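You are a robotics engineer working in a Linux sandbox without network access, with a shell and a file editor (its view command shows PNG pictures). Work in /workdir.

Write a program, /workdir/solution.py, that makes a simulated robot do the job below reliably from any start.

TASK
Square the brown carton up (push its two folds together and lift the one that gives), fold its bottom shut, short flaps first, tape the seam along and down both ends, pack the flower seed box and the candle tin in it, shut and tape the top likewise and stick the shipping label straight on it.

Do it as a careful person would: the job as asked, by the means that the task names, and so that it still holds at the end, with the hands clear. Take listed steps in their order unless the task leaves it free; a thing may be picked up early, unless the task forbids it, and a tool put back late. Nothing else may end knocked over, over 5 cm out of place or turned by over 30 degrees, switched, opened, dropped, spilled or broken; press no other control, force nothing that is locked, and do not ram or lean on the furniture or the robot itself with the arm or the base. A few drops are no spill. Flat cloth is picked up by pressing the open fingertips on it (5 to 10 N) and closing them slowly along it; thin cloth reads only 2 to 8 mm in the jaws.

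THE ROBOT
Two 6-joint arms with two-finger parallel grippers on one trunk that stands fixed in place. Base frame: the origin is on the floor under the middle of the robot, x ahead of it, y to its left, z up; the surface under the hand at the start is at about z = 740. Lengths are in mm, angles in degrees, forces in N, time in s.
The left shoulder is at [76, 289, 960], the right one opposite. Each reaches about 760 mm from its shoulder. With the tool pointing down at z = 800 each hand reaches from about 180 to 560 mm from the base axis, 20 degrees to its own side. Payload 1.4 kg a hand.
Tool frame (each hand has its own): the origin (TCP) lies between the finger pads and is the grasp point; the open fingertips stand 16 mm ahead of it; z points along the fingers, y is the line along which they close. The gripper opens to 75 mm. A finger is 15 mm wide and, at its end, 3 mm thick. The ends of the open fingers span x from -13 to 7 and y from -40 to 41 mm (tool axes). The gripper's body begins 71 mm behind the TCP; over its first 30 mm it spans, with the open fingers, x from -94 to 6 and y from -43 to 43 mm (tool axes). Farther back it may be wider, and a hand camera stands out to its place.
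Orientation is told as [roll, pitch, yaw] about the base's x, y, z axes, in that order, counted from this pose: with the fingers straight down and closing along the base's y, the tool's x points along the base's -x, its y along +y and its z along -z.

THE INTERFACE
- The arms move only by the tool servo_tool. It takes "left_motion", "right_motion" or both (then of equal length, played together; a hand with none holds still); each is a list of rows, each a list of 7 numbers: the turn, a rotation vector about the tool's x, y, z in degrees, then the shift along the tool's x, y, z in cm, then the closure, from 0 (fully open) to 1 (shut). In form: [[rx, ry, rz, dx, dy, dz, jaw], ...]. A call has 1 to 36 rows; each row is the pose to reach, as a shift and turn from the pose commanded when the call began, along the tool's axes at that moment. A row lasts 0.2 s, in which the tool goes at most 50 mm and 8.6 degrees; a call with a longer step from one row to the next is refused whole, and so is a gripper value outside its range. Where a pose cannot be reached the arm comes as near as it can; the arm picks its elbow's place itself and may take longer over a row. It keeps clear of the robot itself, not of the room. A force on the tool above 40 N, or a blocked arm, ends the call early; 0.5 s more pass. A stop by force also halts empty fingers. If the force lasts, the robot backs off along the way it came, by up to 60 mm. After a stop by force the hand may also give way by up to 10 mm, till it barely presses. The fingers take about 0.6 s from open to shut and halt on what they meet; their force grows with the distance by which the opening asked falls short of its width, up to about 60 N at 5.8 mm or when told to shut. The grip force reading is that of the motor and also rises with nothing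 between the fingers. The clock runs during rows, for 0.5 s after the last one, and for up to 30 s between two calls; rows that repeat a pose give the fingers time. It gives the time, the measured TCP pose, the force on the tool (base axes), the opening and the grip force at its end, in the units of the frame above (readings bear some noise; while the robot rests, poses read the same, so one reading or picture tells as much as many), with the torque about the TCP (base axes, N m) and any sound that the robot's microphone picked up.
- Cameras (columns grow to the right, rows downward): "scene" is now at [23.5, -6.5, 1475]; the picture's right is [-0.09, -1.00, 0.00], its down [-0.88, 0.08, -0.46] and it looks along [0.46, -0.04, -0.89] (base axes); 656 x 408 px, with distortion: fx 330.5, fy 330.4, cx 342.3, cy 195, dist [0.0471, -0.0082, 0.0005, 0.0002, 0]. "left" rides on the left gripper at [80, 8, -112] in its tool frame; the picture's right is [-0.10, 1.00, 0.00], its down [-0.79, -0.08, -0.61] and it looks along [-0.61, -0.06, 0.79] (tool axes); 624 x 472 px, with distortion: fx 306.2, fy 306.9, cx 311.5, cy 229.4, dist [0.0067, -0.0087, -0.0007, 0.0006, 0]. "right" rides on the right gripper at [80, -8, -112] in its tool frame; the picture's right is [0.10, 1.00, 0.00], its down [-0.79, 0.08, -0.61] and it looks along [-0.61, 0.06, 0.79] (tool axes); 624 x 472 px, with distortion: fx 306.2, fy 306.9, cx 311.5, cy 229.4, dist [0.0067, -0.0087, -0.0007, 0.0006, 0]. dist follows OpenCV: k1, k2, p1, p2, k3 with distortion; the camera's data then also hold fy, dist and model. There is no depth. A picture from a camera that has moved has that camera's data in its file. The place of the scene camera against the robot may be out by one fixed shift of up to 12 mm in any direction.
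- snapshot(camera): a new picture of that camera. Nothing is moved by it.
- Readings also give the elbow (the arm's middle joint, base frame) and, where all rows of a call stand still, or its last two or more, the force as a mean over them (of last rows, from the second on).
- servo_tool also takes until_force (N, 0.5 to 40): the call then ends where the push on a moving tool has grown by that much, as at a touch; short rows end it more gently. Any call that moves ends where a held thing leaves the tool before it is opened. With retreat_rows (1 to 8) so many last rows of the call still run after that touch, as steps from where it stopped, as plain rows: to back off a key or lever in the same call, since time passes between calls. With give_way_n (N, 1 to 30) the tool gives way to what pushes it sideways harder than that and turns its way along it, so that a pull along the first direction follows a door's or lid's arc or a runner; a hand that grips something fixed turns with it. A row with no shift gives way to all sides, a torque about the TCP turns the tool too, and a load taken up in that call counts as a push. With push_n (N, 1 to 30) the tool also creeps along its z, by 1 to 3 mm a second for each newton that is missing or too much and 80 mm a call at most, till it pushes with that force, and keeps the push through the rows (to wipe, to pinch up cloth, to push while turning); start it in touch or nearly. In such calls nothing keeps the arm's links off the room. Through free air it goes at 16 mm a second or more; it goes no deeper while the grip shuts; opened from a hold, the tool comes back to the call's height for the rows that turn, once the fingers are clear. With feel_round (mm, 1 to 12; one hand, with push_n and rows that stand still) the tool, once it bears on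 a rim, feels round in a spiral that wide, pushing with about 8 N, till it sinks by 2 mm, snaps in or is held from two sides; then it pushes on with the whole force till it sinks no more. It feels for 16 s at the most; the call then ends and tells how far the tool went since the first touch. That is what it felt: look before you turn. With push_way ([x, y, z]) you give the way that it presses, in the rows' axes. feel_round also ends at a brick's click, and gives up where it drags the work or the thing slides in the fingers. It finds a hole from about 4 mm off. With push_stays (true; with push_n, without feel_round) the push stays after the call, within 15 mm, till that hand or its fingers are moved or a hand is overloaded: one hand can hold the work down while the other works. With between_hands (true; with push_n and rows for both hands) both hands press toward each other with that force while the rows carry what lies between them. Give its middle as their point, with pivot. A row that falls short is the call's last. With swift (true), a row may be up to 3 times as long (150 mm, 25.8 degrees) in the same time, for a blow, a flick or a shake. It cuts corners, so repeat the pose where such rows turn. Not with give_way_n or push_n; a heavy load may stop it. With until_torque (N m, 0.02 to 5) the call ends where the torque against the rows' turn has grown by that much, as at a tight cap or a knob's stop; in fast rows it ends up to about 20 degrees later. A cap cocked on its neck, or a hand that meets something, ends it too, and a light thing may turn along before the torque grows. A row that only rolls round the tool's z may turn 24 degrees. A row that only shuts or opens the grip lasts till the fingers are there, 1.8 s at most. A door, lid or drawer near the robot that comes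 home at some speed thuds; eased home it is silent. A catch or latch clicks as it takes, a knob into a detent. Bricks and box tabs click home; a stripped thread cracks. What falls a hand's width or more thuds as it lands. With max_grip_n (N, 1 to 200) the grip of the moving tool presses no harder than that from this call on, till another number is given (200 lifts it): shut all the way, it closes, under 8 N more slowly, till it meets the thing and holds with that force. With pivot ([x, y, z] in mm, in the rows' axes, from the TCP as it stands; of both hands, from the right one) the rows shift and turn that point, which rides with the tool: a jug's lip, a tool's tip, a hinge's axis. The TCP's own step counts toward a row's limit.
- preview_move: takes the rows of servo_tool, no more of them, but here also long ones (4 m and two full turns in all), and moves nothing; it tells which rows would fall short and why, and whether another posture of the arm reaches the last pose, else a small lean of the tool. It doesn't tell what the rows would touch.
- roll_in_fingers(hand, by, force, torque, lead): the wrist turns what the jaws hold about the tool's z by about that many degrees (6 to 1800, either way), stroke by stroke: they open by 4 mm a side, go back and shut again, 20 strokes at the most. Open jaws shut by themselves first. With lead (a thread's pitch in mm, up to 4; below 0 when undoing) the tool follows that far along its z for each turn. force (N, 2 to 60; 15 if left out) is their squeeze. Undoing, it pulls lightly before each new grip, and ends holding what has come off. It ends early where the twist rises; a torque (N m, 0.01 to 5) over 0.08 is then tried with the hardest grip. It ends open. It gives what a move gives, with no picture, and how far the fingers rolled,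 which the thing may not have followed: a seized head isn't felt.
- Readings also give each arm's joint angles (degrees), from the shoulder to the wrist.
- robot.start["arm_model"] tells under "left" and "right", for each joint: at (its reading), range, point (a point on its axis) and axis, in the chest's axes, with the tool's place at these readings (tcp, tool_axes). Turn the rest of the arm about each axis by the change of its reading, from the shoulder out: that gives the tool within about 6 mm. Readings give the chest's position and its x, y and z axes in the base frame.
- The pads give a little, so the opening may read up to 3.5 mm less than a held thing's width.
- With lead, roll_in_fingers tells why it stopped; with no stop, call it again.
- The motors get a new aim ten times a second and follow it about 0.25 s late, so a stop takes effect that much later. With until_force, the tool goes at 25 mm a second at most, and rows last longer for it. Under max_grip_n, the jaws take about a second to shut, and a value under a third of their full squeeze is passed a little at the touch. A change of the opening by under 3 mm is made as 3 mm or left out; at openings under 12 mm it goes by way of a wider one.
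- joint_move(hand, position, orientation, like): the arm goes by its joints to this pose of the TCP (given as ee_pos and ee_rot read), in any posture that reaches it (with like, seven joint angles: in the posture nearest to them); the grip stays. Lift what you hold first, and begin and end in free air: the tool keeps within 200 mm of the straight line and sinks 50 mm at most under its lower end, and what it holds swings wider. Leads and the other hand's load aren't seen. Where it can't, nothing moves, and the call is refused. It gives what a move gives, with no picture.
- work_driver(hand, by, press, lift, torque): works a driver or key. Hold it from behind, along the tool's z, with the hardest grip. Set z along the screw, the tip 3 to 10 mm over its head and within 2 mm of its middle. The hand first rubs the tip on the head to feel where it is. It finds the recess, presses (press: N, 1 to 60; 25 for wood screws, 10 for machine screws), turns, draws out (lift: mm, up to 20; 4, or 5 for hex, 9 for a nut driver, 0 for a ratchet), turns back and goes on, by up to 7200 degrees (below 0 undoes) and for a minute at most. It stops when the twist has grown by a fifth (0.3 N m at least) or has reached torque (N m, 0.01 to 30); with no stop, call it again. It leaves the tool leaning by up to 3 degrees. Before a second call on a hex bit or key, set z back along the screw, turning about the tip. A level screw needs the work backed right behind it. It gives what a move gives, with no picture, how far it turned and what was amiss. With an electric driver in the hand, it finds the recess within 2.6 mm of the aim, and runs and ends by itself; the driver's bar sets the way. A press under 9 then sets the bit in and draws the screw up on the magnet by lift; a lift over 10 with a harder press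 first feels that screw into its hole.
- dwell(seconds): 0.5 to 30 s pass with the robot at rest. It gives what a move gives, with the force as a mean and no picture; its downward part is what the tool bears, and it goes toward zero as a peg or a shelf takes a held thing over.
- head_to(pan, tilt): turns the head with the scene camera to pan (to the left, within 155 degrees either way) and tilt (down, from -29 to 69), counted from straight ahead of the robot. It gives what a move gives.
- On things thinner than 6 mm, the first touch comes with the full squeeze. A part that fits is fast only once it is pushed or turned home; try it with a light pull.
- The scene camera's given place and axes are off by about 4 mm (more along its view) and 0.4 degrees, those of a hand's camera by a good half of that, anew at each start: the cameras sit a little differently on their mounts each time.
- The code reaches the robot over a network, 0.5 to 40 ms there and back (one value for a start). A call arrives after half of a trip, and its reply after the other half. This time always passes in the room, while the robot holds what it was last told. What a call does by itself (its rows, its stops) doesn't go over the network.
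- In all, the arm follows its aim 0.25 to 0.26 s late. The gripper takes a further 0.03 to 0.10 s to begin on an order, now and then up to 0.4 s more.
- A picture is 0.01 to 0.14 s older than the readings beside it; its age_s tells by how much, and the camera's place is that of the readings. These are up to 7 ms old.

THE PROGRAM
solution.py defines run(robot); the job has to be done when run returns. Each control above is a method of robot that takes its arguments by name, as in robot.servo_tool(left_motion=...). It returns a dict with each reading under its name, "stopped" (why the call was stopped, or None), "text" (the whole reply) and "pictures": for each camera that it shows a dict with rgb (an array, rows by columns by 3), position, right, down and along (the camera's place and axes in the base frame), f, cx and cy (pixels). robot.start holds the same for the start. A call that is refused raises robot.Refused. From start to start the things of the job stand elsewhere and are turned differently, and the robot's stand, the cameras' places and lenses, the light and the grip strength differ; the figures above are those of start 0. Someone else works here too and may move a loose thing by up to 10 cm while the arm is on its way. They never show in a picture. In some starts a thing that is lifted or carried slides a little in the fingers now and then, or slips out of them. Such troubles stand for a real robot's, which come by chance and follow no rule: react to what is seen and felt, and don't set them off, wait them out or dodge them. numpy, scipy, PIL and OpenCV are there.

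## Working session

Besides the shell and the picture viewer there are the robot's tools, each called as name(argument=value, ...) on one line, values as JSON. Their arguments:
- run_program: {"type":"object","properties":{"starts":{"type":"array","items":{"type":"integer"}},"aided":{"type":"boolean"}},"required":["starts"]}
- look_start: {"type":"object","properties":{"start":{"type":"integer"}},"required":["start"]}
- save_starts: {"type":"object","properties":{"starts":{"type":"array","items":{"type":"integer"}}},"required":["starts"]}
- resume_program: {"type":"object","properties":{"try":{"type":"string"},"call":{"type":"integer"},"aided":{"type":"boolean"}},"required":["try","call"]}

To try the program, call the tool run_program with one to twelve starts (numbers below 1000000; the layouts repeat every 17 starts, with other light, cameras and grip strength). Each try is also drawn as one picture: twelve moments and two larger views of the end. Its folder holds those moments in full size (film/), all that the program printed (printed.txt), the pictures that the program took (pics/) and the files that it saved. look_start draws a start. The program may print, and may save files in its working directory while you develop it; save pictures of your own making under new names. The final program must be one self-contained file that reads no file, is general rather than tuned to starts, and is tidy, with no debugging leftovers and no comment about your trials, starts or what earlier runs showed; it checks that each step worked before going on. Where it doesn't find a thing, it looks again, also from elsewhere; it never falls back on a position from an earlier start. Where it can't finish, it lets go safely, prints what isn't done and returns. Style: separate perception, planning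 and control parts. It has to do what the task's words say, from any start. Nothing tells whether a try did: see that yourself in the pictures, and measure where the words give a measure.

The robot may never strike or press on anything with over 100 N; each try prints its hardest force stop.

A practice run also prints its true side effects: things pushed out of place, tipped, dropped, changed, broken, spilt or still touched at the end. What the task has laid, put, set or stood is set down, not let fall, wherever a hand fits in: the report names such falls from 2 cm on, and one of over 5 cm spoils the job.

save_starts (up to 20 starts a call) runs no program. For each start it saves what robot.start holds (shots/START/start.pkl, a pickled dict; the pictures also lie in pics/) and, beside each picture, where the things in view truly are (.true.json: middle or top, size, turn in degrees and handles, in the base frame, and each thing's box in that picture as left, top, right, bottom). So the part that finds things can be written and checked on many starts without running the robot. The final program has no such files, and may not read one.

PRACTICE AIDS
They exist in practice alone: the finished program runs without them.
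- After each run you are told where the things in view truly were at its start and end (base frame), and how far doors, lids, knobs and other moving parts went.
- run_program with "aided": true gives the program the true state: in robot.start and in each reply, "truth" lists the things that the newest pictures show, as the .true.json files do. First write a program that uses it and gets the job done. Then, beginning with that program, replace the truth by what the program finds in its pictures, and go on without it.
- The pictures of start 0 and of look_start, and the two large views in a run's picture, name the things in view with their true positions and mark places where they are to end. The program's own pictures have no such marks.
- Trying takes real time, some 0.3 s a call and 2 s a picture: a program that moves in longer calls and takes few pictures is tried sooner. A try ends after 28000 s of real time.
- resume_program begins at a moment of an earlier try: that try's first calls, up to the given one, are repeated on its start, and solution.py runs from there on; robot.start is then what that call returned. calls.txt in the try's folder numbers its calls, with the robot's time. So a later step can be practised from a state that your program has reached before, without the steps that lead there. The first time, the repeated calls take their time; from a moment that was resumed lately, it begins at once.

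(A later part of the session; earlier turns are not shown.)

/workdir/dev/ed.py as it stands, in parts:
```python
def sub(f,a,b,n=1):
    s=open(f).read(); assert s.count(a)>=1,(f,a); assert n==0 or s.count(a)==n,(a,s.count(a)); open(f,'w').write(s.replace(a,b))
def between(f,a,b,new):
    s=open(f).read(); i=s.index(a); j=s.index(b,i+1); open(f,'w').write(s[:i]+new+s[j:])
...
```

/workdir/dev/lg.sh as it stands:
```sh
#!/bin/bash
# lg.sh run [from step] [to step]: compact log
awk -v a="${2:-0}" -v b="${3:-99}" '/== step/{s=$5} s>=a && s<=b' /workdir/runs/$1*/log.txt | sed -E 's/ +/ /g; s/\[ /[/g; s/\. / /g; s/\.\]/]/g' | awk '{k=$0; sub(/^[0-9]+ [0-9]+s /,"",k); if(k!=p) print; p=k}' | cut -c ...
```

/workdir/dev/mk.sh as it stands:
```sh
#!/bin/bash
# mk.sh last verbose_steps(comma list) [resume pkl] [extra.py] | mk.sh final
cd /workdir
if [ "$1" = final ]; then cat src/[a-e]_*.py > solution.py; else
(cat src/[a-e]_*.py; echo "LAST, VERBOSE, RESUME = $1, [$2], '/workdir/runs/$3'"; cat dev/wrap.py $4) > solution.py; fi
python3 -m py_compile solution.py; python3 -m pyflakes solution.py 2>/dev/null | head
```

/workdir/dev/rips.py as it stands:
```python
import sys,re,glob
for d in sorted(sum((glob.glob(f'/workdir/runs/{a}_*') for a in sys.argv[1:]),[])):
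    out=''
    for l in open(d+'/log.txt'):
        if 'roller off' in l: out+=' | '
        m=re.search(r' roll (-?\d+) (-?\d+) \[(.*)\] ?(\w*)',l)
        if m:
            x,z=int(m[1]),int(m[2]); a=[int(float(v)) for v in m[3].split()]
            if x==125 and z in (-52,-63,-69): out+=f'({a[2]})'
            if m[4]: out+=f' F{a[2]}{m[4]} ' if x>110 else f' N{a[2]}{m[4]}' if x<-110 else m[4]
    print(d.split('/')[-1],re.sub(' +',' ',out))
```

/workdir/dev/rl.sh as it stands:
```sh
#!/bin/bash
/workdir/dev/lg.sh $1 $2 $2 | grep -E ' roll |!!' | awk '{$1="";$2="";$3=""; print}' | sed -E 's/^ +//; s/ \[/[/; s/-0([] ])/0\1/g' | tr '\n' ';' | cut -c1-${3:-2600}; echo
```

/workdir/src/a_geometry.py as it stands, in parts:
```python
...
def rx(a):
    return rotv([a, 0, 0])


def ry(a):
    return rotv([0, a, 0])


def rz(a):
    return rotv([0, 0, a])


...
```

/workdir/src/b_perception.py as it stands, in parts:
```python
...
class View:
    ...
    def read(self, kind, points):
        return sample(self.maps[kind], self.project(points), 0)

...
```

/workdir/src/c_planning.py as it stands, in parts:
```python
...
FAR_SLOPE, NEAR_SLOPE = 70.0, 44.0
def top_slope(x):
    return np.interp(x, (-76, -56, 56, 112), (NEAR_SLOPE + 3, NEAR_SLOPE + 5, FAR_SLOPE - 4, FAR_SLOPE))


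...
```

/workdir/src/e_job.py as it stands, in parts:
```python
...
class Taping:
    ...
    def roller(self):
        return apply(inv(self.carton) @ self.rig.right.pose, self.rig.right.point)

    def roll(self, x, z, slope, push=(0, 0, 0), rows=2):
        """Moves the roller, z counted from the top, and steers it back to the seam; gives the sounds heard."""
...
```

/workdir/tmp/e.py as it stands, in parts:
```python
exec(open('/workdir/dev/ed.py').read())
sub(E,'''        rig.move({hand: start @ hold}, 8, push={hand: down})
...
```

```bash
cd /workdir; sed -n 1,125p src/e_job.py; sed -n 395,583p src/c_planning.py
```

```text
# ========================================================================================= the job

class Taping:
    """One strip of tape: up the far wall, along the seam and down the near wall, the left hand holding the flaps."""
    HOLDING = 13.0

    def __init__(self, rig, carton, upright, obstacles, laid):
        self.rig, self.carton, self.obstacles = rig, carton, obstacles
        self.top, self.grip, self.bias = SHUT_TOP[upright], GUN_GRIP, np.zeros(3)
        self.stuck_at = LONG / 2 - laid

    def roller(self):
        return apply(inv(self.carton) @ self.rig.right.pose, self.rig.right.point)

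    def roll(self, x, z, slope, push=(0, 0, 0), rows=2):
        """Moves the roller, z counted from the top, and steers it back to the seam; gives the sounds heard."""
        rig, heard = self.rig, len(self.rig.sounds)
        goals = dict(right=gun_pose(self.carton, self.grip, x + self.bias[0], self.top + z + self.bias[2], slope, self.bias[1]))
        if rig.left.push.any():
            goals['left'] = rig.left.goal
        pushes = dict(right=vec(*push), left=vec(-0.7 * push[0], 0, -self.HOLDING))
        rig.move(goals, 10, 4, rows, push={hand: self.carton[:3, :3] @ force for hand, force in pushes.items()})
        self.bias[1] = np.clip(self.bias[1] - 0.7 * self.roller()[1], -25, 25)
        return rig.sounds[heard:]

    def hold(self, hold, lift):
        rig = self.rig
        block = carton_block(self.carton, self.top + lift - 25)
        rig.travel('left', straddle_pose(self.carton, hold, 0, 0, self.top + lift), [*self.obstacles, block], OPENING)
        rig.settle('left', tries=1)
        rig.move(dict(left=straddle_pose(self.carton, hold, 0, 0, self.top + 2)), 8, push=dict(left=-self.HOLDING * Z))

    def let_go(self, hold, *way):
        rig = self.rig
        rig.move(dict(left=shift(0, 0, 6) @ rig.left.goal), rows=4, push=dict(left=0 * Z))
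        rig.move(dict(left=[straddle_pose(self.carton, hold, x, y, self.top + z) for x, y, z in way]), 20)
        if rig.held_up('left', 40):
            raise Trouble('the left hand does not get clear')

    def start(self, empty):
        """Brings the roller over the far end and sees where it truly is, as the gun sags and slides in the fingers."""
        rig = self.rig
        block = carton_block(self.carton, self.top + 50)
        rig.travel('right', gun_pose(self.carton, self.grip, 150, self.top + 25, 62), [*self.obstacles, block], gentle=True)
        rig.settle('right')
        view = rig.look(with_loads=True)
        gun = rig.right.pose @ inv(self.grip)
        off = find_roller(view, empty, gun)
        if off is None:
            raise Trouble('the tape gun does not sit well in the hand')
        self.grip = slid_grip(self.grip, off @ gun[:3, 2])
        rig.right.point = apply(inv(self.grip), ROLLER)

    def far_wall(self):
        """Presses the tape's end on the far wall and rolls up; again and harder if no tape is heard to come off."""
        for force in (4.5, 6, 7.5):
            self.rig.move(dict(right=gun_pose(self.carton, self.grip, 142 + self.bias[0], self.top - 50, FAR_SLOPE)), 15)
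            self.rig.settle('right')
            self.roll(133, -66, FAR_SLOPE + 3)
            self.roll(123, -69, FAR_SLOPE + 3, rows=3)
            self.bias[2] = np.clip(self.top - 69 - self.roller()[2], -8, 4)
            heard = self.roll(125, -69, FAR_SLOPE + 3, (-force, 0, 0), 4)
            for z in (-64, -58, -50, -41, -32, -22, -12):
                heard += self.roll(125, z, FAR_SLOPE - z / 23, (-force, 0, 0))
            self.bias[[0, 2]] = np.clip(self.roller()[0] - 122.5, -20, 12), 0
            if 'rip' in heard + self.roll(127, -10, FAR_SLOPE, rows=4):
                self.roll(127, 16, FAR_SLOPE)
                return
        raise Trouble('the tape does not stick to the far wall')

    def set_down(self, force):
        """Sets the roller on the top, a little before the tape's end."""
        x = self.stuck_at = float(np.clip(self.stuck_at + 12, -76, 102))
        self.roll(x, 16, top_slope(x))
        self.roll(x, 9, top_slope(x))
        self.roll(x, 9, top_slope(x), (0, 0, -force), 4)
        self.bias[2] = np.clip(self.roller()[2] - self.top - 7.5, -6, 6)
        return x

    def along(self, x, end):
        """Rolls along the top; where no tape is heard to come off for a while, it goes back and presses harder."""
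        force = 5.0
        while x > end:
            x = max(x - 12, end)
            if 'rip' in self.roll(x, 9, top_slope(x), (-1, 0, -force)):
                self.stuck_at = x
            elif self.stuck_at - x > 45:
                force += 2
                if force > 11:
                    raise Trouble('the tape does not come off the roll')
                self.roll(x, 18, top_slope(x), rows=3)
                x = self.set_down(force)
        return x

    def near_wall(self, slope):
        """Rolls down the near wall and tilts the gun till its blade cuts the tape."""
        self.bias[2] = np.clip(self.roller()[2] - self.top - 7.5, -8, 8)
        self.roll(-102, 16, slope, rows=4)
        for x, z in ((-133, 16), (-133, -17), (-120, -17)):
            self.roll(x, z, slope)
        heard = self.roll(-123, -18, slope, (4.5, 0, 0), 4)
        for z, tilt in [(z, 0) for z in (-26, -35, -44, -53, -60)] + [(-60, tilt) for tilt in range(4, 25, 4)]:
            heard += self.roll(-123, z, slope + tilt, (4.5, 0, 0))
            if 'snap' in heard and (z < -40 or heard.count('rip') > 2):
                break
        slope = np.clip(slope + tilt, NEAR_SLOPE + 8, 60)
        self.roll(-140, z + 5, slope, rows=4)
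        self.rig.move(dict(right=gun_pose(self.carton, self.grip, -150 + self.bias[0], self.top + 35, slope)), 20)

    def lay(self, near_slope):
        """Lays the strip, or what is missing of it."""
        if self.stuck_at > 44:
            self.hold(FIRST_HOLD, 75)
            if self.stuck_at > 100:
                self.far_wall()
            x = self.along(self.set_down(5), 58)
            self.let_go(FIRST_HOLD, (-6, 30, 21), (-6, 60, 35), (10, 150, 80))
        else:
            x = self.set_down(5)
        x = self.along(x, -76)
        self.hold(SECOND_HOLD, 35)
        self.along(x, -100)
        self.near_wall(near_slope)
        self.let_go(SECOND_HOLD, (-28, 100, 70))

TUMBLE = ((-88, 115, 35), (-88, 140, 38), (-88, 180, 48), (-88, 220, 62), (-80, 245, 75), (-20, 235, 80), (25, 210, 80), (25, 197, 80))

GUN_GRIP = pose((-52, -16.5, 22), dipped(0, 55))
HANDLE_GRIPS = np.array([pose((x, -16.5, 24 + abs(roll) / 6), rx(roll) @ dipped(heading, pitch)) for roll in (0, 10, -10, 22, -22)
                         for x, heading, pitch in [*product((-60, -95, -130), (0,), (55, 70, 40, 85)), (-115, 180, 70), (-115, 180, 85)]])
GUN_BALLS = np.array([(x, -16.5, 29, 18) for x in (-140, -115, -90)] + [(105, -30, 29, 32), (141, -51, 15, 16), (141, -51, 43, 16)]
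                     + [(39 + 30 * sincos(a)[0], 8 + 30 * sincos(a)[1], 29, 34) for a in range(0, 360, 60)], float)


def carried_balls(grip, balls):
    """Balls given in a thing's frame, in the frame of the tool that holds it with this grip."""
    return np.c_[apply(inv(grip), balls[:, :3]), balls[:, 3]]


GUN_IN_HAND = np.vstack([hand_balls(21), carried_balls(GUN_GRIP, GUN_BALLS)])


def gun_pose(carton, grip, x, z, slope, y=0.0):
    """The gun upright in the plane of the seam, its roller at (x, y, z) and its handle sloping up toward the robot."""
    R = ry(slope) @ rx(90)
    return carton @ pose(vec(x, y, z) - R @ ROLLER, R) @ grip


def slid_grip(grip, aside):
    """The grip that explains a roller which is that far to the side, by a small shift and a turn in the fingers."""
    slide = np.clip(aside / 2, -6, 6)
    turn = pose((0, 0, 0), ry(-math.degrees((aside - slide) / (ROLLER[0] - grip[0, 3]))))
    return inv(shift(*grip[:3, 3] + slide * Z) @ turn @ shift(*-grip[:3, 3])) @ grip


def straddle_pose(carton, hold, x, y, z):
    """The open left hand with a fingertip on each long flap; a hold is a place on the seam, a heading and a pitch."""
    return fingertip(carton, (hold[0] + x, y, z), dipped(*hold[1:]))


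def plan_slide(arms, start, goal, top, obstacles):
    """The hand that best slides the carton from one frame to another, and its pose on the carton's top."""
    plans = []
    for hand, heading, pitch in product(HANDS, (20, 35), (65, 56, 47)):
        hold = straddle_pose(BASE, (0, -SIDE[hand] * heading, pitch), 0, 0, top + 2)
        poses = np.array([shift(0, 0, z) @ frame @ hold for frame in (start, goal) for z in (0, 75)])
        plans.append((min(comfort(arms[hand], poses, hand_balls(OPENING), obstacles).min(), 20) + 0.1 * (pitch - heading), hand, hold))
    return max(plans, key=lambda plan: plan[0])[1:]


FIRST_HOLD, SECOND_HOLD = (-32, -35, 46), (58, -65, 40)
FAR_SLOPE, NEAR_SLOPE = 70.0, 44.0


def top_slope(x):
    return np.interp(x, (-76, -56, 56, 112), (NEAR_SLOPE + 3, NEAR_SLOPE + 5, FAR_SLOPE - 4, FAR_SLOPE))


def taping_key_poses(carton, upright):
    top = SHUT_TOP[upright]
    right = [(142, -50, FAR_SLOPE), (127, 16, FAR_SLOPE), (56, 9, top_slope(56)), (-56, 9, top_slope(-56)), (-133, 16, NEAR_SLOPE),
             (-133, -17, NEAR_SLOPE), (-123, -60, NEAR_SLOPE), (-140, -55, NEAR_SLOPE + 8)]
    return dict(right=[gun_pose(carton, GUN_GRIP, x, top + z, slope) for x, z, slope in right],
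                left=[straddle_pose(carton, hold, 0, 0, top + z) for hold, z in ((FIRST_HOLD, 70), (FIRST_HOLD, 0), (SECOND_HOLD, 0))])


def reach_in(frame, u, v, z, lean, roll):
    """A hand from above that closes along the frame's y; it leans toward -x, and then toward -y."""
    return frame @ pose((u, v, z), rx(roll) @ ry(-lean) @ aim(-Z, -X))


class Item:
    """A thing to be packed: how it is found and held, and its way into the carton."""

    def __init__(self, name, shape, find, size, headings, force, off_middle, way):
        self.name, self.shape, self.find, self.size = name, shape, find, size
        self.headings, self.force, self.off_middle, self.way = headings, force, off_middle, way
        self.lean = way[-1][3]
        self.frame, self.packed, self.tried = None, False, []

    def block(self):
        return Block(self.frame, (-self.size[0] / 2, -self.size[1] / 2, 0), (self.size[0] / 2, self.size[1] / 2, self.size[2]))

    def grips(self, leans, rolls):
        """Grips in the thing's frame, with their lean and roll."""
        return [(reach_in(spin(heading), self.off_middle, 0, 32, lean, roll), lean, roll)
                for heading, lean, roll in product(self.headings, leans, rolls)]

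    def failures_with(self, grip):
        return sum(apart(self.frame @ grip, other) < 45 for other in self.tried)

    def balls(self):
        reach = (self.size[0] - self.size[1]) / 2
        return np.array([(x, 0, 21, self.size[1] / 2 + 6) for x in (-reach, 0, reach)])


def make_items():
    """Both go side by side into the carton's middle, where the short flaps can be bent down past them."""
    box = [(14, 15, 240, 28, 4), (14, 18, 170, 16, 8), (14, 24, 125, 10, 12), (16, 33, 85, 8, 18), (17, 42, 43, 8, 19)]
    tin = [(14, -5, 240, 26, 0), (14, -10, 170, 16, -1), (15, -15, 120, 11, -4), (17, -18, 85, 9, -6), (17, -18, 39, 8, -6)]
    return [Item('flower seed box', box_shape, find_box, (85, 42, 40), (0, 180), 12, 19, box),
            Item('candle tin', tin_shape, find_tin, (55, 55, 42), range(0, 360, 15), 15, 0, tin)]


def above(grip):
    """The pose from which a grip is made; the hand's camera sees the whole thing from there."""
    return grip @ shift(0, 0, -78 / math.sqrt(-grip[2, 2]))


LABEL_STYLES = list(product((1, -1), (0, 12, -12, 24, -24)))
PEEL = ((-5, 10), (-15, 20), (-30, 40), (-45, 70), (-50, 130))


def label_pose(frame, x, z, pitch, style):
    """A hand that closes up and down, at a point of a frame under the label's near edge."""
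    camera_side, swing = style
    return frame @ pose((x, 0, z), ry(pitch) @ rz(swing) @ aim(X, camera_side * Y))


def label_spot(carton, hand):
    """Where the label's middle is to be: on this hand's half of the carton's top."""
    return facing(carton, 0) @ shift(0, 25 * SIDE[hand], SHUT_TOP[True])


def dab_poses(arm, label, obstacles):
    """A fingertip on each of the points at which the label is pressed down, and the arm's comfort there."""
    points = ((35, 0), (10, 0), (-15, 0), (-42, 22), (-42, -22), (45, -22), (45, 22))
    options = np.array([[fingertip(label, (*p, 0), dipped(-70 * SIDE[arm.name], pitch)) for p in points] for pitch in (62, 55, 48)])
    best, ease = best_of(arm, shift(0, 0, 40) @ options, (0, 1, 2), 0, obstacles)
    return options[best], ease


def plan_label(arms, feeder, carton, obstacles):
    """The comfort, the hand and its style with which the label is best taken and laid."""
    edge, plans = feeder @ shift(-57, 0, FEEDER_TOP), []
    for hand, arm in arms.items():
        over = label_spot(carton, hand) @ shift(-49, 0, 0)
        taking = np.array([[label_pose(edge, *p, style) for p in ((-33, 75, 45), (-24, 7, 30), (0, 5, 27), (*PEEL[-1], 30))] for style in LABEL_STYLES])
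        laying = np.array([[label_pose(over, x, z, 30, style) for x, z in ((0, 95), (0, 17), (-35, 17))] for style in LABEL_STYLES])
        ease = np.minimum(comfort(arm, taking, hand_balls(26), [*obstacles, *BODY, carton_block(carton, SHUT_TOP[True])]).min(1),
                          comfort(arm, laying, hand_balls(0), [*obstacles, MAST, carton_block(carton, SHUT_TOP[True] - 6)]).min(1))
        pinning = dab_poses(arms[OTHER[hand]], label_spot(carton, hand), obstacles)[1]
        plans += [(min(e, pinning, 12) - 0.1 * abs(style[1]) + SIDE[hand], hand, style) for e, style in zip(ease, LABEL_STYLES)]
    return max(plans)


def choose_place(arms, table, obstacles, preferred, nearer, yaws, footprint, key_poses):
    """The place on the table where the carton has room and both arms reach what is to be done there."""
    steps = np.array(list(product(range(-nearer, 61, 10), range(-80, 81, 10), yaws)), float)
    frames = np.array([on_table(*(preferred + step)) for step in steps])
    points = np.einsum('fij,nj->fni', frames[:, :3, :3], footprint) + frames[:, None, :3, 3]
    edge = table.from_edge(points)
    inland = np.where(table.room(points) < edge - 6, table.room(points), 99)
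    worth = 2 * np.minimum(inland - 22, 0).min(1) + 40 * (np.mean(edge > 0, 1) - 1) - np.linalg.norm(steps * (0.05, 0.04, 0.1), axis=1)
    for hand, poses, balls in key_poses:
        ease = comfort(arms[hand], frames[:, None] @ np.array(poses), balls, obstacles).min(1)
        worth += np.minimum(ease, 8) + 3 * np.minimum(ease, 3)
    return frames[worth.argmax()]


def patch(low, high):
    """Points on the table that fill a rectangle."""
    xs, ys = (np.linspace(a, b, int((b - a) / 25) + 2) for a, b in zip(low, high))
    return np.array([(x, y, 0) for x in xs for y in ys])


class Places:
    """Where the carton is to be for each piece of work."""

    def __init__(self, arms, table, obstacles, items):
        def choose(preferred, yaws, footprint, *key_poses, nearer=60):
            return choose_place(arms, table, obstacles, vec(*preferred), nearer, yaws, footprint, key_poses)

        def folding(yaw, short, upright):
            fold = Folding(spin(yaw), short, upright)
            return [(hand, [spin(-yaw) @ T for T in fold.key_poses(hand)], hand_balls(30)) for hand in HANDS]

        def taping(upright):
            poses = taping_key_poses(BASE, upright)
            return [('left', poses['left'], hand_balls(OPENING)), ('right', poses['right'], GUN_IN_HAND)]

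        carton = patch((-115, -80), (115, 80))
        lifting = [lift_pose(BASE, 280, 0), arc_pose(BASE, 90, 143), arc_pose(BASE, 137, 143)]
        self.flat = choose((405, -115, -90), range(-20, 21, 5), np.vstack([patch((-112, -127), (262, 127)), patch((-150, -20), (295, 20))]),
                           ('right', lifting, hand_balls(7)), ('left', [stop_pose(BASE, -150, 3, (40, 15, -10))], hand_balls(0)), nearer=10)
        self.bottom_across = choose((400, -125, -90), (0,), carton, *folding(-90, True, False))
        self.bottom_along = choose((410, -130, 0), (0,), carton, *folding(0, False, False), *taping(False),
                                   *[(hand, [pads(BASE, *p)[hand] for p in TUMBLE], hand_balls(OPENING)) for hand in HANDS])
        self.top_across = choose((385, -70, -90), (-8, 0, 8), carton, *folding(-90, True, True),
                                 ('left', [reach_in(BASE, *p) for item in items for p in item.way], hand_balls(50)))
        self.top_along = choose((420, -110, 0), range(0, 21, 4), carton, *folding(0, False, True), *taping(True))
        self.busy_to = max(self.flat[1, 3] + 250, self.top_across[1, 3] + 185)
```

```bash
cd /workdir; sed -n 640,945p src/e_job.py
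```

```text
        rig.play({hand: [plain.at(hand, mark) for mark in np.linspace(fold.marks[-1], 70, 9)[1:]] for hand in HANDS},
                 dict.fromkeys(HANDS, 10), dict.fromkeys(HANDS, 0 * Z))
        rig.move({hand: plain.ready(hand) for hand in HANDS}, 20)
        return True, (70, 70) if short else (48, 48)

    def fold_end(self, upright):
        self.observe('upright' if upright else 'inverted')
        across, along = (self.places.top_across, self.places.top_along) if upright else (self.places.bottom_across, self.places.bottom_along)
        if min(self.flaps) > 45 and min(self.leans) > 25:
            self.short_leans, self.strips = (0, 0), 0
            return True
        if not self.flaps[0]:
            if self.relocate(across):
                done, self.short_leans = self.fold(True, upright, np.minimum(self.short_leans, 70))
                self.flaps = (88 * done, 0, 0)
        elif self.relocate(along):
            _, leans = self.fold(False, upright, self.leans)
            self.flaps = (88, *leans) if max(leans) > 10 else (0, 0, 0)
        return False

    def gun_stop(self):
        """The place beside the carton where the gun is turned upright and level again."""
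        return on_table(390, self.carton.frame[1, 3] - 250, 0)

    def gun_ease(self, frames):
        return comfort(self.rig.right, shift(0, 0, 35) @ np.array(frames) @ GUN_GRIP, GUN_IN_HAND, [*self.tall, *self.carton_blocks(), *BODY])

    def gun_way(self):
        """Hand poses that carry the gun level and low from its place toward the carton."""
        frames = np.array([self.gun_home, *line(self.gun_home, self.gun_stop(), 12, 2)])
        ease = self.gun_ease(frames)
        return list(shift(0, 0, 35) @ frames[:1 + np.argmax(np.r_[ease[1:] < min(ease[0], 6) - 1, True])] @ self.holding['right'][1])

    def handy_near(self, gun):
        """The frame next to this one in which the gun is easiest to take."""
        steps = np.array(list(product((-18, 0, 18), (-18, 0, 18), range(-16, 17, 8))), float)
        frames = [on_table(*(place_of(gun) + step)) for step in steps]
        return frames[np.argmax(np.minimum(self.gun_ease(frames), 14) - 0.1 * np.linalg.norm(steps, axis=1))]

    def drag_gun(self, goal):
        """Drags the gun by its handle toward a frame, as far as one grip allows."""
        rig = self.rig
        frames = np.array([shift(0, 0, 80) @ self.gun, self.gun, *line(self.gun, goal, 8, 3)])
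        ease = {hand: comfort(arm, frames @ HANDLE_GRIPS[:, None], hand_balls(55), [*self.tall, *self.carton_blocks(), *BODY])
                for hand, arm in rig.arm.items()}
        least = {hand: np.minimum.accumulate(ease[hand].clip(max=14), 1) for hand in HANDS}
        worth = {hand: least[hand].clip(min=0).mean(1) - 20 * np.abs(HANDLE_GRIPS[:, 2, 1]) for hand in HANDS}
        hand = max(HANDS[::-1], key=lambda hand: worth[hand].max())
        i = worth[hand].argmax()
        grip, way = HANDLE_GRIPS[i], frames[2:][least[hand][i, 2:] > 2]
        if not len(way):
            raise Trouble('the tape gun is out of reach')
        self.grip_gun(hand, grip)
        rig.move({hand: way[-1] @ grip}, 8, 3)
        rig.insist({hand: unit(rig.arm[hand].lag)}, 8)
        rig.press(2, **{hand: 0 * Z})
        rig.jaws(hand, 55)
        rig.move({hand: shift(0, 0, 80) @ way[-1] @ grip}, 20)

    def fetch_gun(self):
        """Tells whether the gun lies so that it can be taken for taping; if not, drags it nearer."""
        self.gun = self.find('tape gun', find_gun).frame
        if self.gun_home is None:
            self.gun_home = self.handy_near(self.gun)
        if self.gun_ease(self.gun) > min(self.gun_ease(self.gun_home) - 5, 7):
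            return True
        self.drag_gun(self.gun_home)
        return False

    def grip_gun(self, hand, grip):
        rig = self.rig
        self.gun = self.reach_for(hand, 'tape gun', gun_shape, self.gun, shift(0, 0, 80) @ grip, grip, 55)
        rig.settle(hand, tries=1)
        if not 12 < rig.grip(hand, 18) < 36:
            raise Trouble('the tape gun is not between the fingers')

    def take_gun(self):
        rig = self.rig
        self.grip_gun('right', GUN_GRIP)
        rig.grip('right', 200)
        self.holding['right'] = None, GUN_GRIP
        back = inv(GUN_GRIP)
        rig.right.carry(carried_balls(GUN_GRIP, GUN_BALLS), (*apply(back, (20, -5, 28)), 4.3), apply(back, ROLLER))
        rig.move(dict(right=shift(0, 0, 35) @ self.gun @ GUN_GRIP), 7)

    def carry_gun(self, way):
        """Joins a low way at its nearest pose and follows it."""
        rig = self.rig
        first = np.argmin([apart(rig.right.goal, T) for T in way])
        obstacles = [TABLE_TOP, *self.tall, *feeder_blocks(self.feeder), *self.carton_blocks()]
        rig.travel('right', way[first], obstacles, gentle=True)
        rig.play(dict(right=way[first:]))

    def put_gun_back(self):
        rig = self.rig
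        goal = self.gun_home @ self.holding['right'][1]
        self.carry_gun(self.gun_way()[::-1])
        if rig.right.lag[2] > -6:
            rig.settle('right')
        rig.move(dict(right=shift(0, 0, -1) @ goal), 5)
        rig.right.carry()
        rig.move(dict(right=goal), rows=2)
        self.release('right', 45)
        self.gun = self.gun_home
        rig.move(dict(right=shift(0, 0, 80) @ goal), 20)

    def tape_end(self, upright):
        self.observe('upright' if upright else 'inverted')
        carton, empty = facing(self.carton.frame, 0), self.overview()
        laid = tape_length(empty, carton, SHUT_TOP[upright]) if self.strips and np.mean(self.carton.extra[2:]) > 70 else 0
        if not self.fetch_gun():
            return False
        if laid > LONG + 35 and apart(self.gun, self.gun_home) < 25:
            return True
        if self.strips > 3:
            raise Trouble('the tape does not hold')
        if laid <= LONG + 35 and not self.relocate(self.places.top_along if upright else self.places.bottom_along, 32):
            return False
        self.take_gun()
        if laid <= LONG + 35:
            self.carry_gun(self.gun_way())
            taping = Taping(self.rig, carton, upright, [LOW_THINGS, *self.tall], laid)
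            taping.start(empty)
            self.holding['right'] = None, taping.grip
            self.confirm()
            self.strips += 1
            self.flaps = (88, 75, 75)
            taping.lay(NEAR_SLOPE - 4 * (laid > LONG))
            self.flaps = (88, 90, 90)
        self.put_gun_back()
        return False

    # Turning the carton over.

    def tumble(self):
        """Lifts the carton's near end between a pad of each hand, so that it swings onto the far one."""
        rig, carton = self.rig, facing(self.carton.frame, 0)
        for hand in HANDS[::-1]:
            self.go(hand, pads(carton, -88, 195, 55, 18)[hand], OPENING)
        rig.move(pads(carton, *TUMBLE[0], 12), 15)
        rig.settle(*HANDS)
        self.confirm()
        rig.move(pads(carton, *TUMBLE[0], -2), rows=3)
        rig.move(pads(carton, *TUMBLE[0]), rows=4, push={hand: -4 * side * carton[:3, 1] for hand, side in SIDE.items()})
        for where in TUMBLE[1:]:
            rig.move(pads(carton, *where), 8, 3)
        self.state, self.carton.frame = 'tumbled', carton @ shift(35, 0, 0)
        rig.move(pads(carton, 25, 198, 80, 3), rows=4, push=dict(left=0 * Z, right=0 * Z))
        rig.move(pads(carton, 25, 205, 80, 15), 10)
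        rig.move(pads(carton, 15, 260, 70, 30), 20)

    def turn_over(self):
        """The carton on its end has nearly the outline of one that is bottom up; the tape on its top tells them apart."""
        self.flaps = (0, 0, 0) if self.state == 'upright' else (88, 90, 90)
        if self.state == 'tumbled':
            seam = facing(self.fit_carton(self.overview(), 'inverted').frame, 0)
            self.state = 'inverted' if tape_length(self.overview(), seam, SHUT_TOP[False]) > LONG - 30 else 'tumbled'
        state = self.observe('upright', 'tumbled') if self.state == 'upright' else self.observe(self.state)
        if state == 'inverted':
            self.tumble()
        elif state == 'tumbled':
            middle, place = self.places.bottom_along, self.places.top_across
            self.tip_up(middle, CLOSED_END, LONG + CARD / 2)
            self.state = 'upright'
            self.draw('right', carton_way(middle, place, self.at_table()))
        return state == 'upright'

    # The label.

    def room_for_label(self):
        """The nearest place for the carton at which it is not in the way of the hand that takes the label."""
        carton = facing(self.carton.frame, 0)

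        def worth(aside):
            frame = shift(0, aside, 0) @ carton
            ease = min(plan_label(self.rig.arm, self.feeder, shift(0, short, 0) @ frame, self.tall)[0] for short in (0, -20 * np.sign(aside)))
            return ease + min(carton_room([frame], self.fixtures()) - 15, 0) - 0.01 * abs(aside) - 6 * bool(aside)

        return shift(0, max((0, *range(-150, -29, 20), *range(30, 211, 20)), key=worth), 0) @ carton

    def take_label(self):
        """Pinches the label where it overhangs its feeder and peels it off."""
        rig = self.rig
        self.feeder = self.find('shipping label', find_feeder, 0.6).frame
        place = self.room_for_label()
        if apart(place, self.carton.frame, 0) > 1:
            return self.slide(place)
        _, hand, style = plan_label(rig.arm, self.feeder, place, self.tall)
        self.feeder = self.approach(hand, 'shipping label', feeder_shape, self.feeder, label_pose(BASE, -90, FEEDER_TOP + 75, 45, style), 26)
        edge = find_label(rig.look(hand), self.feeder) @ shift(-57, 0, FEEDER_TOP)
        rig.move({hand: [label_pose(edge, -42, 30, 34, style), label_pose(edge, -40, 6, 28, style)]}, 20)
        rig.creep(hand, [label_pose(edge, x, 5, 27, style) for x in (-32, -24, -16, -9, 0)])
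        if abs(rig.arm[hand].lag[2]) > 7 or rig.grip(hand, 15) > 3.5:
            rig.jaws(hand, 26)
            rig.move({hand: label_pose(edge, -30, 7, 30, style)}, 8)
            raise Trouble('the fingers have missed the label')
        rig.move({hand: [label_pose(edge, x, z, 30, style) for x, z in PEEL]}, 6)
        rig.arm[hand].carry(np.array([(0, 0, 60, 45.0)]))
        self.label_hand, self.label_pressed = (hand, style), False
        self.rest[hand] = label_pose(on_table(420, place[1, 3] + 330 * SIDE[hand], 0), 0, 240, 30, style)
        stayed = refine(self.overview(), label_shape(FEEDER_TOP), self.feeder)
        if stayed.quality > 0.7 and apart(stayed.frame, self.feeder) < 40:
            self.label_gone(hand)
            raise Trouble('the label has not come off its feeder')

    def label_gone(self, hand):
        self.rig.arm[hand].carry()
        self.rest, self.label_hand = dict(PARK), None

    def dab(self, hand, label, meanwhile=lambda: None):
        """Presses the label down point by point; something else may be done while the first point is pinned."""
        rig = self.rig
        points, _ = dab_poses(rig.arm[hand], label, self.tall)
        rig.travel(hand, shift(0, 0, 40) @ points[0], self.in_transit(), 0)
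        rig.settle(hand)
        for i, point in enumerate(points):
            rig.move({hand: [shift(0, 0, 20) @ point, point]}, 10)
            rig.press(**{hand: -5 * Z})
            if i == 0:
                meanwhile()
            rig.press(2, **{hand: 0 * Z})
            rig.move({hand: shift(0, 0, 20) @ point}, 12)
        self.label_pressed = True

    def lay_label(self):
        """Lowers the hanging label onto the top; the other hand pins it while the first lets go."""
        rig = self.rig
        hand, style = self.label_hand
        spot = label_spot(self.carton.frame, hand)
        over = spot @ shift(-49, 0, 0)

        def let_go():
            rig.jaws(hand, 14)
            rig.move({hand: [label_pose(over, x, z, 30, style) for x, z in ((-10, 16), (-20, 15), (-35, 18))]}, 5)
            rig.move({hand: shift(-10, 60 * SIDE[hand], 35) @ rig.arm[hand].goal}, 12)
            self.park(hand)

        self.go(hand, label_pose(over, 0, 95, 30, style), gentle=True)
        rig.settle(hand)
        self.confirm()
        rig.move({hand: label_pose(over, 0, 17, 30, style)}, 6)
        self.label_gone(hand)
        self.dab(OTHER[hand], spot, let_go)

    def label(self):
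        self.observe('upright')
        carton = facing(self.carton.frame, 0)
        guesses = [carton @ shift(x, y, 0) for x in range(-40, 41, 10) for y in range(-50, 51, 10)]
        stuck = search(self.overview(), label_shape(SHUT_TOP[True]), guesses)
        x, y, yaw = place_of(inv(carton) @ stuck.frame)
        if stuck.quality < 0.5 or abs(x) > 70 or abs(y) > 60:
            self.lay_label() if self.label_hand else self.take_label()
            return False
        if not self.label_pressed:
            self.dab('left' if stuck.frame[1, 3] > 0 else 'right', carton @ shift(x, y, SHUT_TOP[True]))
            return False
        if abs(wrap(yaw, 180)) > 8:
            print('the label is not straight')
        return True

    # Getting out of trouble.

    def withdraw(self):
        """Lifts the hands clear of the work and sets down what they hold."""
        rig = self.rig
        for hand, arm in rig.arm.items():
            if hand in self.holding and (arm.width < 8 or not arm.gripping):
                self.release(hand, OPENING)
            if apart(arm.pose, self.rest[hand]) > 60:
                arm.goal, arm.push = arm.pose, np.zeros(3)
                keep = hand in self.holding or self.rest[hand] is not PARK[hand]
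                rig.move({hand: arm.pose}, rows=4, gaps=None if keep else {hand: max(arm.gap, min(arm.width + 12, OPENING))})
                rig.move({hand: shift(0, 0, 50) @ arm.goal @ shift(0, 0, -30)}, 15)
        for hand, (item, _) in list(self.holding.items()):
            self.put_down(hand) if item else self.put_gun_back()
        self.view = None
        self.park()

    def attempt(self, step):
        troubles = 0
        for _ in range(14):
            try:
                if step():
                    return True
            except Trouble as trouble:
                print('trouble:', trouble)
                troubles += 1
                for _ in range(3):
                    try:
                        self.withdraw()
                        break
                    except Trouble as more:
                        print('trouble:', more)
                if troubles > 4:
                    break
        return False


def run(robot):
    job = Job(robot)
    steps = job.steps()
    for i, (_, step) in enumerate(steps):
        if not job.attempt(step):
            print('not done:', '; '.join(name for name, _ in steps[i:]))
            return
    print('done')
```

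```bash
cd /workdir; cp -r src src_ctx15; cat dev/ed.py; python3 - <<'EOF'
exec(open('dev/ed.py').read())
sub(C,'''    """The gun upright in the plane of the seam, its roller at (x, y, z) and its handle sloping up toward the robot."""
    R = ry(slope) @ rx(90)
''','''    """The gun upright in the plane of the seam, its roller at (x, y, z) and its handle sloping up toward the robot.
    At its steepest it is swung a little, so that its side plate clears the carton's edge."""
    R = rz(-0.75 * max(slope - FAR_SLOPE, 0)) @ ry(slope) @ rx(90)
''')
sub(C,'FAR_SLOPE, NEAR_SLOPE = 70.0, 44.0','DEEP_SLOPE, FAR_SLOPE, NEAR_SLOPE = 76.0, 70.0, 44.0')
sub(C,'''right = [(142, -50, FAR_SLOPE), (127, 16, FAR_SLOPE), (56, 9, top_slope(56)), (-56, 9, top_slope(-56)), (-133, 16, NEAR_SLOPE),
             (-133, -17,''','''right = [(142, -50, FAR_SLOPE), (128, -62, DEEP_SLOPE), (127, 16, FAR_SLOPE), (56, 9, top_slope(56)), (-56, 9, top_slope(-56)),
             (-133, 16, NEAR_SLOPE), (-133, -17,''')
between(E,'            self.roll(133, -66, FAR_SLOPE + 3)','            self.bias[[0, 2]] =','''            self.roll(133, -60, DEEP_SLOPE - 2)
            self.roll(123, -64, DEEP_SLOPE, rows=3)
            self.bias[2] = np.clip(self.top - 64 - self.roller()[2], -8, 4)
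            heard = self.roll(125, -64, DEEP_SLOPE, (-force, 0, 0), 4)
            for z in (-60, -55, -48, -40, -32, -22, -12):
                heard += self.roll(125, z, np.interp(z, (-45, -12), (DEEP_SLOPE, FAR_SLOPE)), (-force, 0, 0))
''')
EOF
sed -n 52,72p src/e_job.py; dev/mk.sh 16 "" 105_start114/state10.pkl tmp/far.py; cat dev/wrap.py
```

```text
def sub(f,a,b,n=1):
    s=open(f).read(); assert s.count(a)>=1,(f,a); assert n==0 or s.count(a)==n,(a,s.count(a)); open(f,'w').write(s.replace(a,b))
def between(f,a,b,new):
    s=open(f).read(); i=s.index(a); j=s.index(b,i+1); open(f,'w').write(s[:i]+new+s[j:])
A,B,C,D,E=['/workdir/src/'+x for x in ('a_geometry.py','b_perception.py','c_planning.py','d_control.py','e_job.py')]
W='/workdir/dev/wrap.py'
        rig.right.point = apply(inv(self.grip), ROLLER)

    def far_wall(self):
        """Presses the tape's end on the far wall and rolls up; again and harder if no tape is heard to come off."""
        for force in (4.5, 6, 7.5):
            self.rig.move(dict(right=gun_pose(self.carton, self.grip, 142 + self.bias[0], self.top - 50, FAR_SLOPE)), 15)
            self.rig.settle('right')
            self.roll(133, -60, DEEP_SLOPE - 2)
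            self.roll(123, -64, DEEP_SLOPE, rows=3)
            self.bias[2] = np.clip(self.top - 64 - self.roller()[2], -8, 4)
            heard = self.roll(125, -64, DEEP_SLOPE, (-force, 0, 0), 4)
            for z in (-60, -55, -48, -40, -32, -22, -12):
                heard += self.roll(125, z, np.interp(z, (-45, -12), (DEEP_SLOPE, FAR_SLOPE)), (-force, 0, 0))
            self.bias[[0, 2]] = np.clip(self.roller()[0] - 122.5, -20, 12), 0
            if 'rip' in heard + self.roll(127, -10, FAR_SLOPE, rows=4):
                self.roll(127, 16, FAR_SLOPE)
                return
        raise Trouble('the tape does not stick to the far wall')

    def set_down(self, force):
        """Sets the roller on the top, a little before the tape's end."""


# ---- dev wrapper
import pickle, os, time, traceback
np.set_printoptions(precision=1, suppress=True, linewidth=200)
LOG = open('log.txt', 'w')
def log(*a):
    print(f'{CLOCK[0]} {CLOCK[1]:.0f}s', *a, file=LOG, flush=True)
CLOCK = [0, 0.0]
TRUTH = {}
class Proxy:
    def __init__(s, robot): s._r = robot; s.start = robot.start; s.Refused = robot.Refused
    def __getattr__(s, n):
        f = getattr(s._r, n)
        def call(**k):
            r = f(**k); CLOCK[0] += 1
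            if 'time_s' in r: CLOCK[1] = r['time_s']
            if n == 'preview_move' and 'fall short' in r['text']: log('SHORT', r['text'][:170])
            if n == 'servo_tool' and 'out of reach' in r['text']: log('REACH', r['text'][r['text'].index('out of reach') - 11:][:190].split(chr(10))[0])
            if n == 'joint_move': log('RESYNC', k['hand'])
            if r.get('stopped'):
                log('STOP', r['stopped'][:150], *[(h, ints(r[h + '_ee_pos']), ints(r[h + '_ee_rot']), 'F', ints(r[h + '_force']), 'q', ints(r[h + '_joint angles'])) for h in HANDS if h + '_motion' in k])
                if 'blocked' in r['stopped']: pickle.dump((k, {x: r[x] for x in r if x != 'pictures'}, s.before), open(f'blocked{CLOCK[0]}.pkl', 'wb'))
            if 'left_ee_pos' in r: s.before = {x: r[x] for x in r if x != 'pictures'}
            if r.get('heard') and r['heard'] not in ('rip', 'snap'): log('HEARD', r['heard'])
            if n == 'snapshot':
                TRUTH.update({t['name']: t for t in r.get('truth') or []}); s.last = r
                if k['camera'] == 'scene' and r.get('truth'): log('   pic', brief(r['truth']))
            if n == 'servo_tool':
                s.forces = {h: np.array(r[h + '_force']) for h in HANDS}
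                for h in HANDS:
                    if np.linalg.norm(s.forces[h]) > 28: log('FORCE', h, ints(s.forces[h]), 'at', ints(r[h + '_ee_pos']), 'q', ints(r[h + '_joint angles']))
            return r
        return call
def brief(truth):
    out = {}
    for t in truth:
        n = t['name']
        if 'now' in t:
            k = ''.join(x[0] for x in n.split()[2:4]).upper().replace('W', 'w'); v = t['now']
            if k == 'Bw': v = 180 - v
            if k[1] == 'w': k = 'w'
            if abs(v) > 1.5: out[k] = f'{k}={v:.0f}'
        elif n == 'brown carton': out['~'] = f"c{[int(x) for x in t['centre']]} y{t['yaw']:.0f} t{t['tilt']}"
    return ' '.join(out[k] for k in sorted(out))
def true_of(name):
    t = TRUTH.get(name)
    return vec(*t['centre'][:2], t['yaw']) if t else None
def traced(cls, name, show):
    f = getattr(cls, name)
    def g(self, *a, **k):
        r = f(self, *a, **k); m = show(self, r, *a, **k)
        if m is not None: log(name, *m)
        return r
    setattr(cls, name, g)
traced(Job, 'find', lambda j, r, name, *a, **k: (name, place_of(r.frame), np.round(r.extra), f'q{r.quality:.2f}', *(['true', true_of(name)] if name in TRUTH else [])))
traced(Job, 'approach', lambda j, r, hand, name, *a: (hand, name, place_of(r)))
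traced(Job, 'observe', lambda j, r, *a: (r,) if len(a) > 1 else None)
traced(Rig, 'held_up', lambda g, r, hand, by: (ints(g.arm[hand].lag),))
traced(Rig, 'grip', lambda g, r, hand, f: (hand, r, g.robot.before[hand + '_grip_force'], ints(g.arm[hand].lag)))
traced(Rig, 'insist', lambda g, r, ways, *a, **k: [f'{g.arm[h].push @ w:.0f}N {g.arm[h].lag @ w:.0f}/{ints(g.arm[h].lag)}' for h, w in ways.items()])
traced(Calibration, 'extended', lambda _, r, *a: (lambda c: (c.places[-1] - true_of('brown carton') if TRUTH else c.places[-1], ''.join(n[0] for n in r[1]), 'L', c.x[:6], c.x[6:9], round(c.x[15], 1), 'R', c.x[16:22], c.x[22:25], round(c.x[31], 1), round(c.x[38], 3)))(r[0]))
traced(Job, 'plan_places', lambda j, r: ([place_of(getattr(j.places, k)).round().astype(int).tolist() for k in ('flat', 'bottom_across', 'bottom_along', 'top_across', 'top_along')],))
traced(Job, 'best_grip', lambda j, r, hand, item, *a: (hand, item.name, round(r[1], 1)))
traced(Taping, 'roll', lambda t, r, x, z, *a, **k: (round(x), z, (t.roller() - [0, 0, t.top]).round(), ''.join(w[0] for w in r)))
_find_label, _plan_label = find_label, plan_label
def find_label(v, f):
    r = _find_label(v, f); log('label', place_of(r), 'z', round(r[2, 3] - TABLE, 1)); return r
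_refine, _tape_length, _find_roller = refine, tape_length, find_roller
def tape_length(*a):
    r = _tape_length(*a); log('tape length', round(r - LONG)); return r
def find_roller(*a):
    r = _find_roller(*a); log('roller off', r); return r
def refine(*a, **k):
    r = _refine(*a, **k)
    import sys
    if sys._getframe(1).f_code.co_name in ('confirm', 'approach', 'descend', 'find_roller'): log('  refit', f'q{r.quality:.2f} d{apart(r.frame, a[2]):.0f}')
    return r
STEP = [0]
def ints(v): return ','.join(str(int(round(x))) for x in v)
traced(Rig, 'play', lambda g, r, paths, *a, **k: [f"{h[0].upper()} {ints(apply(g.arm[h].pose, g.arm[h].point))} lag {ints(g.arm[h].lag)} F {ints(g.robot.forces[h])} |" for h in paths] if STEP[0] in VERBOSE else None)
def touch(g, r, paths, *a, **k):
    tips = {h: apply(g.arm[h].goal, (1.5, 0, 15))[2] - TABLE for h in paths}
    if len(paths) == 2 and max(tips.values()) < 2 and g.left.push[2] < -1.5:
        return ['TOUCH'] + [(apply(g.arm[h].pose, (1.5, 0, 15)) - apply(g.arm[h].goal, (1.5, 0, 15)) * (1, 1, 0) - TABLE * Z) for h in HANDS]
traced(Rig, 'play', touch)
_settle = Rig.settle
def settle(g, *hs, **k):
    try: _settle(g, *hs, **k)
    except Trouble: log('settle', *[(h, ints(g.arm[h].goal[:3, 3]), 'lag', ints(g.arm[h].lag), ints(g.arm[h].q - g.arm[h].offset)) for h in hs]); raise
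Rig.settle = settle
_print = print
def print(*a, **k):
    if 'file' not in k: log('!!', *a)
    _print(*a, **k)
class Pick(pickle.Pickler):
    def persistent_id(s, o):
        if isinstance(o, Proxy): return 'robot'
        if callable(o) and getattr(o, '__name__', '') in globals() and not isinstance(o, type): return o.__name__
        if isinstance(o, type) and globals().get(o.__name__) is o: return o.__name__
        if isinstance(o, View): return 'None'
def run(robot):
    robot = Proxy(robot); first = 0
    if robot.start['time_s'] > 0.5:
        class Un(pickle.Unpickler):
            def persistent_load(s, n): return robot if n == 'robot' else None if n == 'None' else globals()[n]
        first, CLOCK[:], job = Un(open(RESUME, 'rb')).load()
        fresh = make_items()
        for a, b in zip(job.items, fresh): a.way, a.lean, a.force, a.off_middle = b.way, b.lean, b.force, b.off_middle
        if first <= 6: job.rig.calibration.tips = {}
        job.rest = dict(PARK)
        job.__dict__.setdefault('nudges', 0); job.__dict__.setdefault('short_leans', (0, 0)); job.__dict__.setdefault('label_pressed', False)
        if 'fixup' in globals(): fixup(job)
    else:
        job = Job(robot)
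    steps = job.steps()
    for i, (name, step) in list(enumerate(steps))[first:LAST]:
        Pick(open(f'state{i}.pkl', 'wb')).dump((i, CLOCK, job))
        STEP[0] = i; log('== step', i, name); _print(f'[{i}:{CLOCK[0]}]', end=' ')
        try:
            if not job.attempt(step):
                print('not done:', name); return
        except Exception:
            print(traceback.format_exc()[-700:]); return
    Pick(open(f'state{i + 1}.pkl', 'wb')).dump((i + 1, CLOCK, job))
    print('end', CLOCK)
```

resume_program(try="105_start114", call=433)

```text
start 114: the program ran to its end; ended at 1206 s after 764 calls; force stops 0; side effects: none; picture: runs/113_start114/film.png
truly, at the start (base frame, mm): brown carton middle [445.0, -132.0, 742.0], turned -78.0 degrees; flower seed box middle [276.0, 130.0, 760.0], turned 114.0 degrees; brown carton inside top [402.0, -142.0, 818.0], turned -78.0 degrees; candle tin middle [300.0, 231.0, 761.0], turned -129.0 degrees; shipping label middle [593.0, 71.0, 815.0], turned -86.0 degrees; brown carton left bottom flap middle [355.0, -116.0, 748.0], turned to 0.0 degrees (shut 90.0, open 0.0); brown carton front bottom flap middle [359.0, -151.0, 742.0], turned to 0.0 degrees (shut 90.0, open 0.0); brown carton left wall middle [438.0, -98.0, 748.0], turned to 2.0 degrees (shut 90.0, open 0.0); spare tape roll middle [385.0, 355.0, 764.0], turned -90.0 degrees; brown carton back bottom flap middle [391.0, -298.0, 751.0], turned to 0.0 degrees (shut 90.0, open 0.0); brown carton left top flap middle [521.0, -80.0, 748.0], turned to 0.0 degrees (shut 90.0, open 0.0); brown carton front top flap middle [532.0, -113.0, 742.0], turned to 0.0 degrees (shut 90.0, open 0.0); brown carton back wall middle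 [477.0, -279.0, 751.0], turned to 178.0 degrees (shut 90.0, open 0.0); label feeder middle [619.0, 72.0, 777.0], turned -86.0 degrees; spare printer roll middle [605.0, 325.0, 780.0], turned -90.0 degrees; brown carton back top flap middle [564.0, -260.0, 751.0], turned to 0.0 degrees (shut 90.0, open 0.0)
truly, at the end (base frame, mm): brown carton middle [451.0, -182.0, 792.0], turned -166.0 degrees; candle tin middle [410.0, -93.0, 766.0], turned 16.0 degrees; shipping label middle [593.0, 71.0, 815.0], turned -86.0 degrees; spare tape roll middle [385.0, 355.0, 764.0], turned -90.0 degrees; green tape gun middle [478.0, -533.0, 769.0], turned 14.0 degrees; spare tape roll middle [465.0, -755.0, 764.0], turned -90.0 degrees; brown carton back wall middle [408.0, -35.0, 792.0], turned to 92.6 degrees (shut 90.0, open 0.0); brown carton right wall middle [320.0, -135.0, 792.0], turned to 87.4 degrees (shut 90.0, open 0.0); spare printer roll middle [605.0, 325.0, 780.0], turned -90.0 degrees; brown carton right top flap middle [357.0, -125.0, 839.0], turned to 90.1 degrees (shut 90.0, open 0.0)
truly, parts that move: brown carton left bottom flap turns from 90 (shut) to 0 (open) degrees: 0 at the start, 0 to 90.1 on the way, 89.7 at the end; brown carton front bottom flap turns from 90 (shut) to 0 (open) degrees: 0 at the start, 0 to 90.3 on the way, 90 at the end; brown carton left wall turns from 90 (shut) to 0 (open) degrees: 2 at the start, 2 to 87.4 on the way, 87.4 at the end; brown carton back bottom flap turns from 90 (shut) to 0 (open) degrees: 0 at the start, 0 to 90.3 on the way, 90 at the end; brown carton left top flap turns from 90 (shut) to 0 (open) degrees: 0 at the start, 0 to 149.5 on the way, 90.8 at the end; brown carton front top flap turns from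 90 (shut) to 0 (open) degrees: 0 at the start, -0.1 to 90.4 on the way, 90.3 at the end; brown carton back wall turns from 90 (shut) to 0 (open) degrees: 178 at the start, 92.6 to 178 on the way, 92.6 at the end; brown carton back top flap turns from 90 (shut) to 0 (open) degrees: 0 at the start, -1 to 90.3 on the way, 90.3 at the end
[10:433] trouble: the tape gun does not sit well in the hand
[11:682] [12:752] [13:800] trouble: the candle tin has been moved
[14:851] [15:1009] end [1197, 1206.1]
```

View /workdir/runs/113_start114/far60.png

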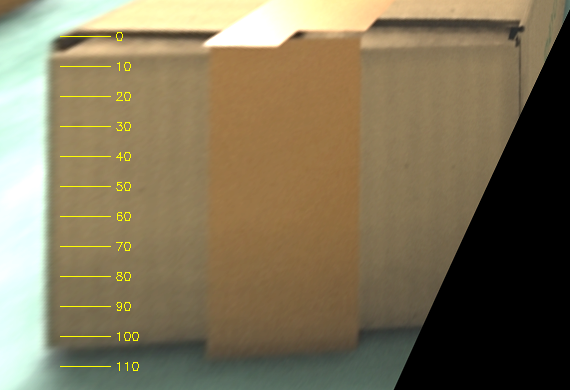

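```bash
cd /workdir; python3 dev/rips.py 113_start114; grep -n "roller off\|!!\|tape length" runs/113_start114/log.txt; dev/rl.sh 113_start114 10 700; dev/rl.sh 113_start114 15 700; grep "roller off\|!!" runs/105_start114/log.txt
```

```text
13:480 561s roller off None
14:480 561s !! trouble: the tape gun does not sit well in the hand
28:548 626s roller off [ 0.3 -3.7  1. ]
83:682 723s tape length 67
92:724 761s tape length -149
122:804 851s !! trouble: the candle tin has been moved
187:1047 1089s roller off [ 2.2 -6.8  2.4]
243:1191 1191s tape length 67
248:1197 1206s !! end [1197, 1206.1]
trouble: the tape gun does not sit well in the hand;133 -60[134 1 -55];123 -64[127 -1 -64];125 -64[123 0 -62];125 -60[122 0 -59];125 -55[122 0 -55] r;125 -48[122 0 -46];125 -40[122 0 -43];125 -32[122 0 -33] r;125 -22[122 -2 -26];125 -12[123 -2 -14] r;127 -10[130 0 -9];127 16[128 0 19];102 16[104 1 15];102 9[105 1 10];102 9[104 -1 8] r;90 9[87 2 8] r;78 9[74 1 8] r;66 9[60 0 8];58 9[53 0 7] r;46 9[40 2 8];34 9[26 1 7] r;22 9[14 0 7] r;10 9[2 0 7] r;-2 9[-11 -1 6];-14 9[-22 0 6] r;-26 9[-34 0 6] r;-38 9[-46 0 6];-50 9[-58 0 6] r;-62 9[-69 0 6];-74 9[-81 1 5] r;-76 9[-83 0 6];-88 9[-95 0 6] r;-100 9[-108 -1 4];-102 16[-103 1 14];-133 16[-132 1 18];-133 -17[-133 0 -17];-120 -17[-123 1 -23];-123 

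133 -60[132 2 -62];123 -64[131 -2 -64];125 -64[125 2 -62] r;125 -60[125 -1 -59];125 -55[125 1 -53] sr;125 -48[125 0 -48];125 -40[125 0 -41] r;125 -32[125 -1 -32];125 -22[125 0 -26];125 -12[125 -1 -15] r;127 -10[131 1 -8];127 16[129 -1 19];102 16[104 -1 15];102 9[106 0 10];102 9[106 0 8] r;90 9[89 1 8] r;78 9[75 1 8] r;66 9[62 1 8];58 9[54 0 7] r;46 9[40 -1 8] r;34 9[29 0 7];22 9[18 0 7] r;10 9[5 1 7] r;-2 9[-7 0 7];-14 9[-20 -1 6] r;-26 9[-31 2 6];-38 9[-43 0 6] r;-50 9[-55 1 6] r;-62 9[-68 0 5] r;-74 9[-81 0 5];-76 9[-83 0 5];-88 9[-93 0 5] r;-100 9[-106 2 5];-102 16[-100 -4 13];-133 16[-131 -1 13];-133 -17[-132 1 -21];-120 -17[-123 2 -23];-123 -18[-120 -2 -20] r;-123 -26[-120 -1 -28];-123 

472 556s roller off [ 0.  -0.5  0.1]
728 780s !! trouble: the candle tin has been moved
961 1010s roller off [ 1.7 -7.9  2.2]
1192 1199s !! end [1192, 1199.1]
```

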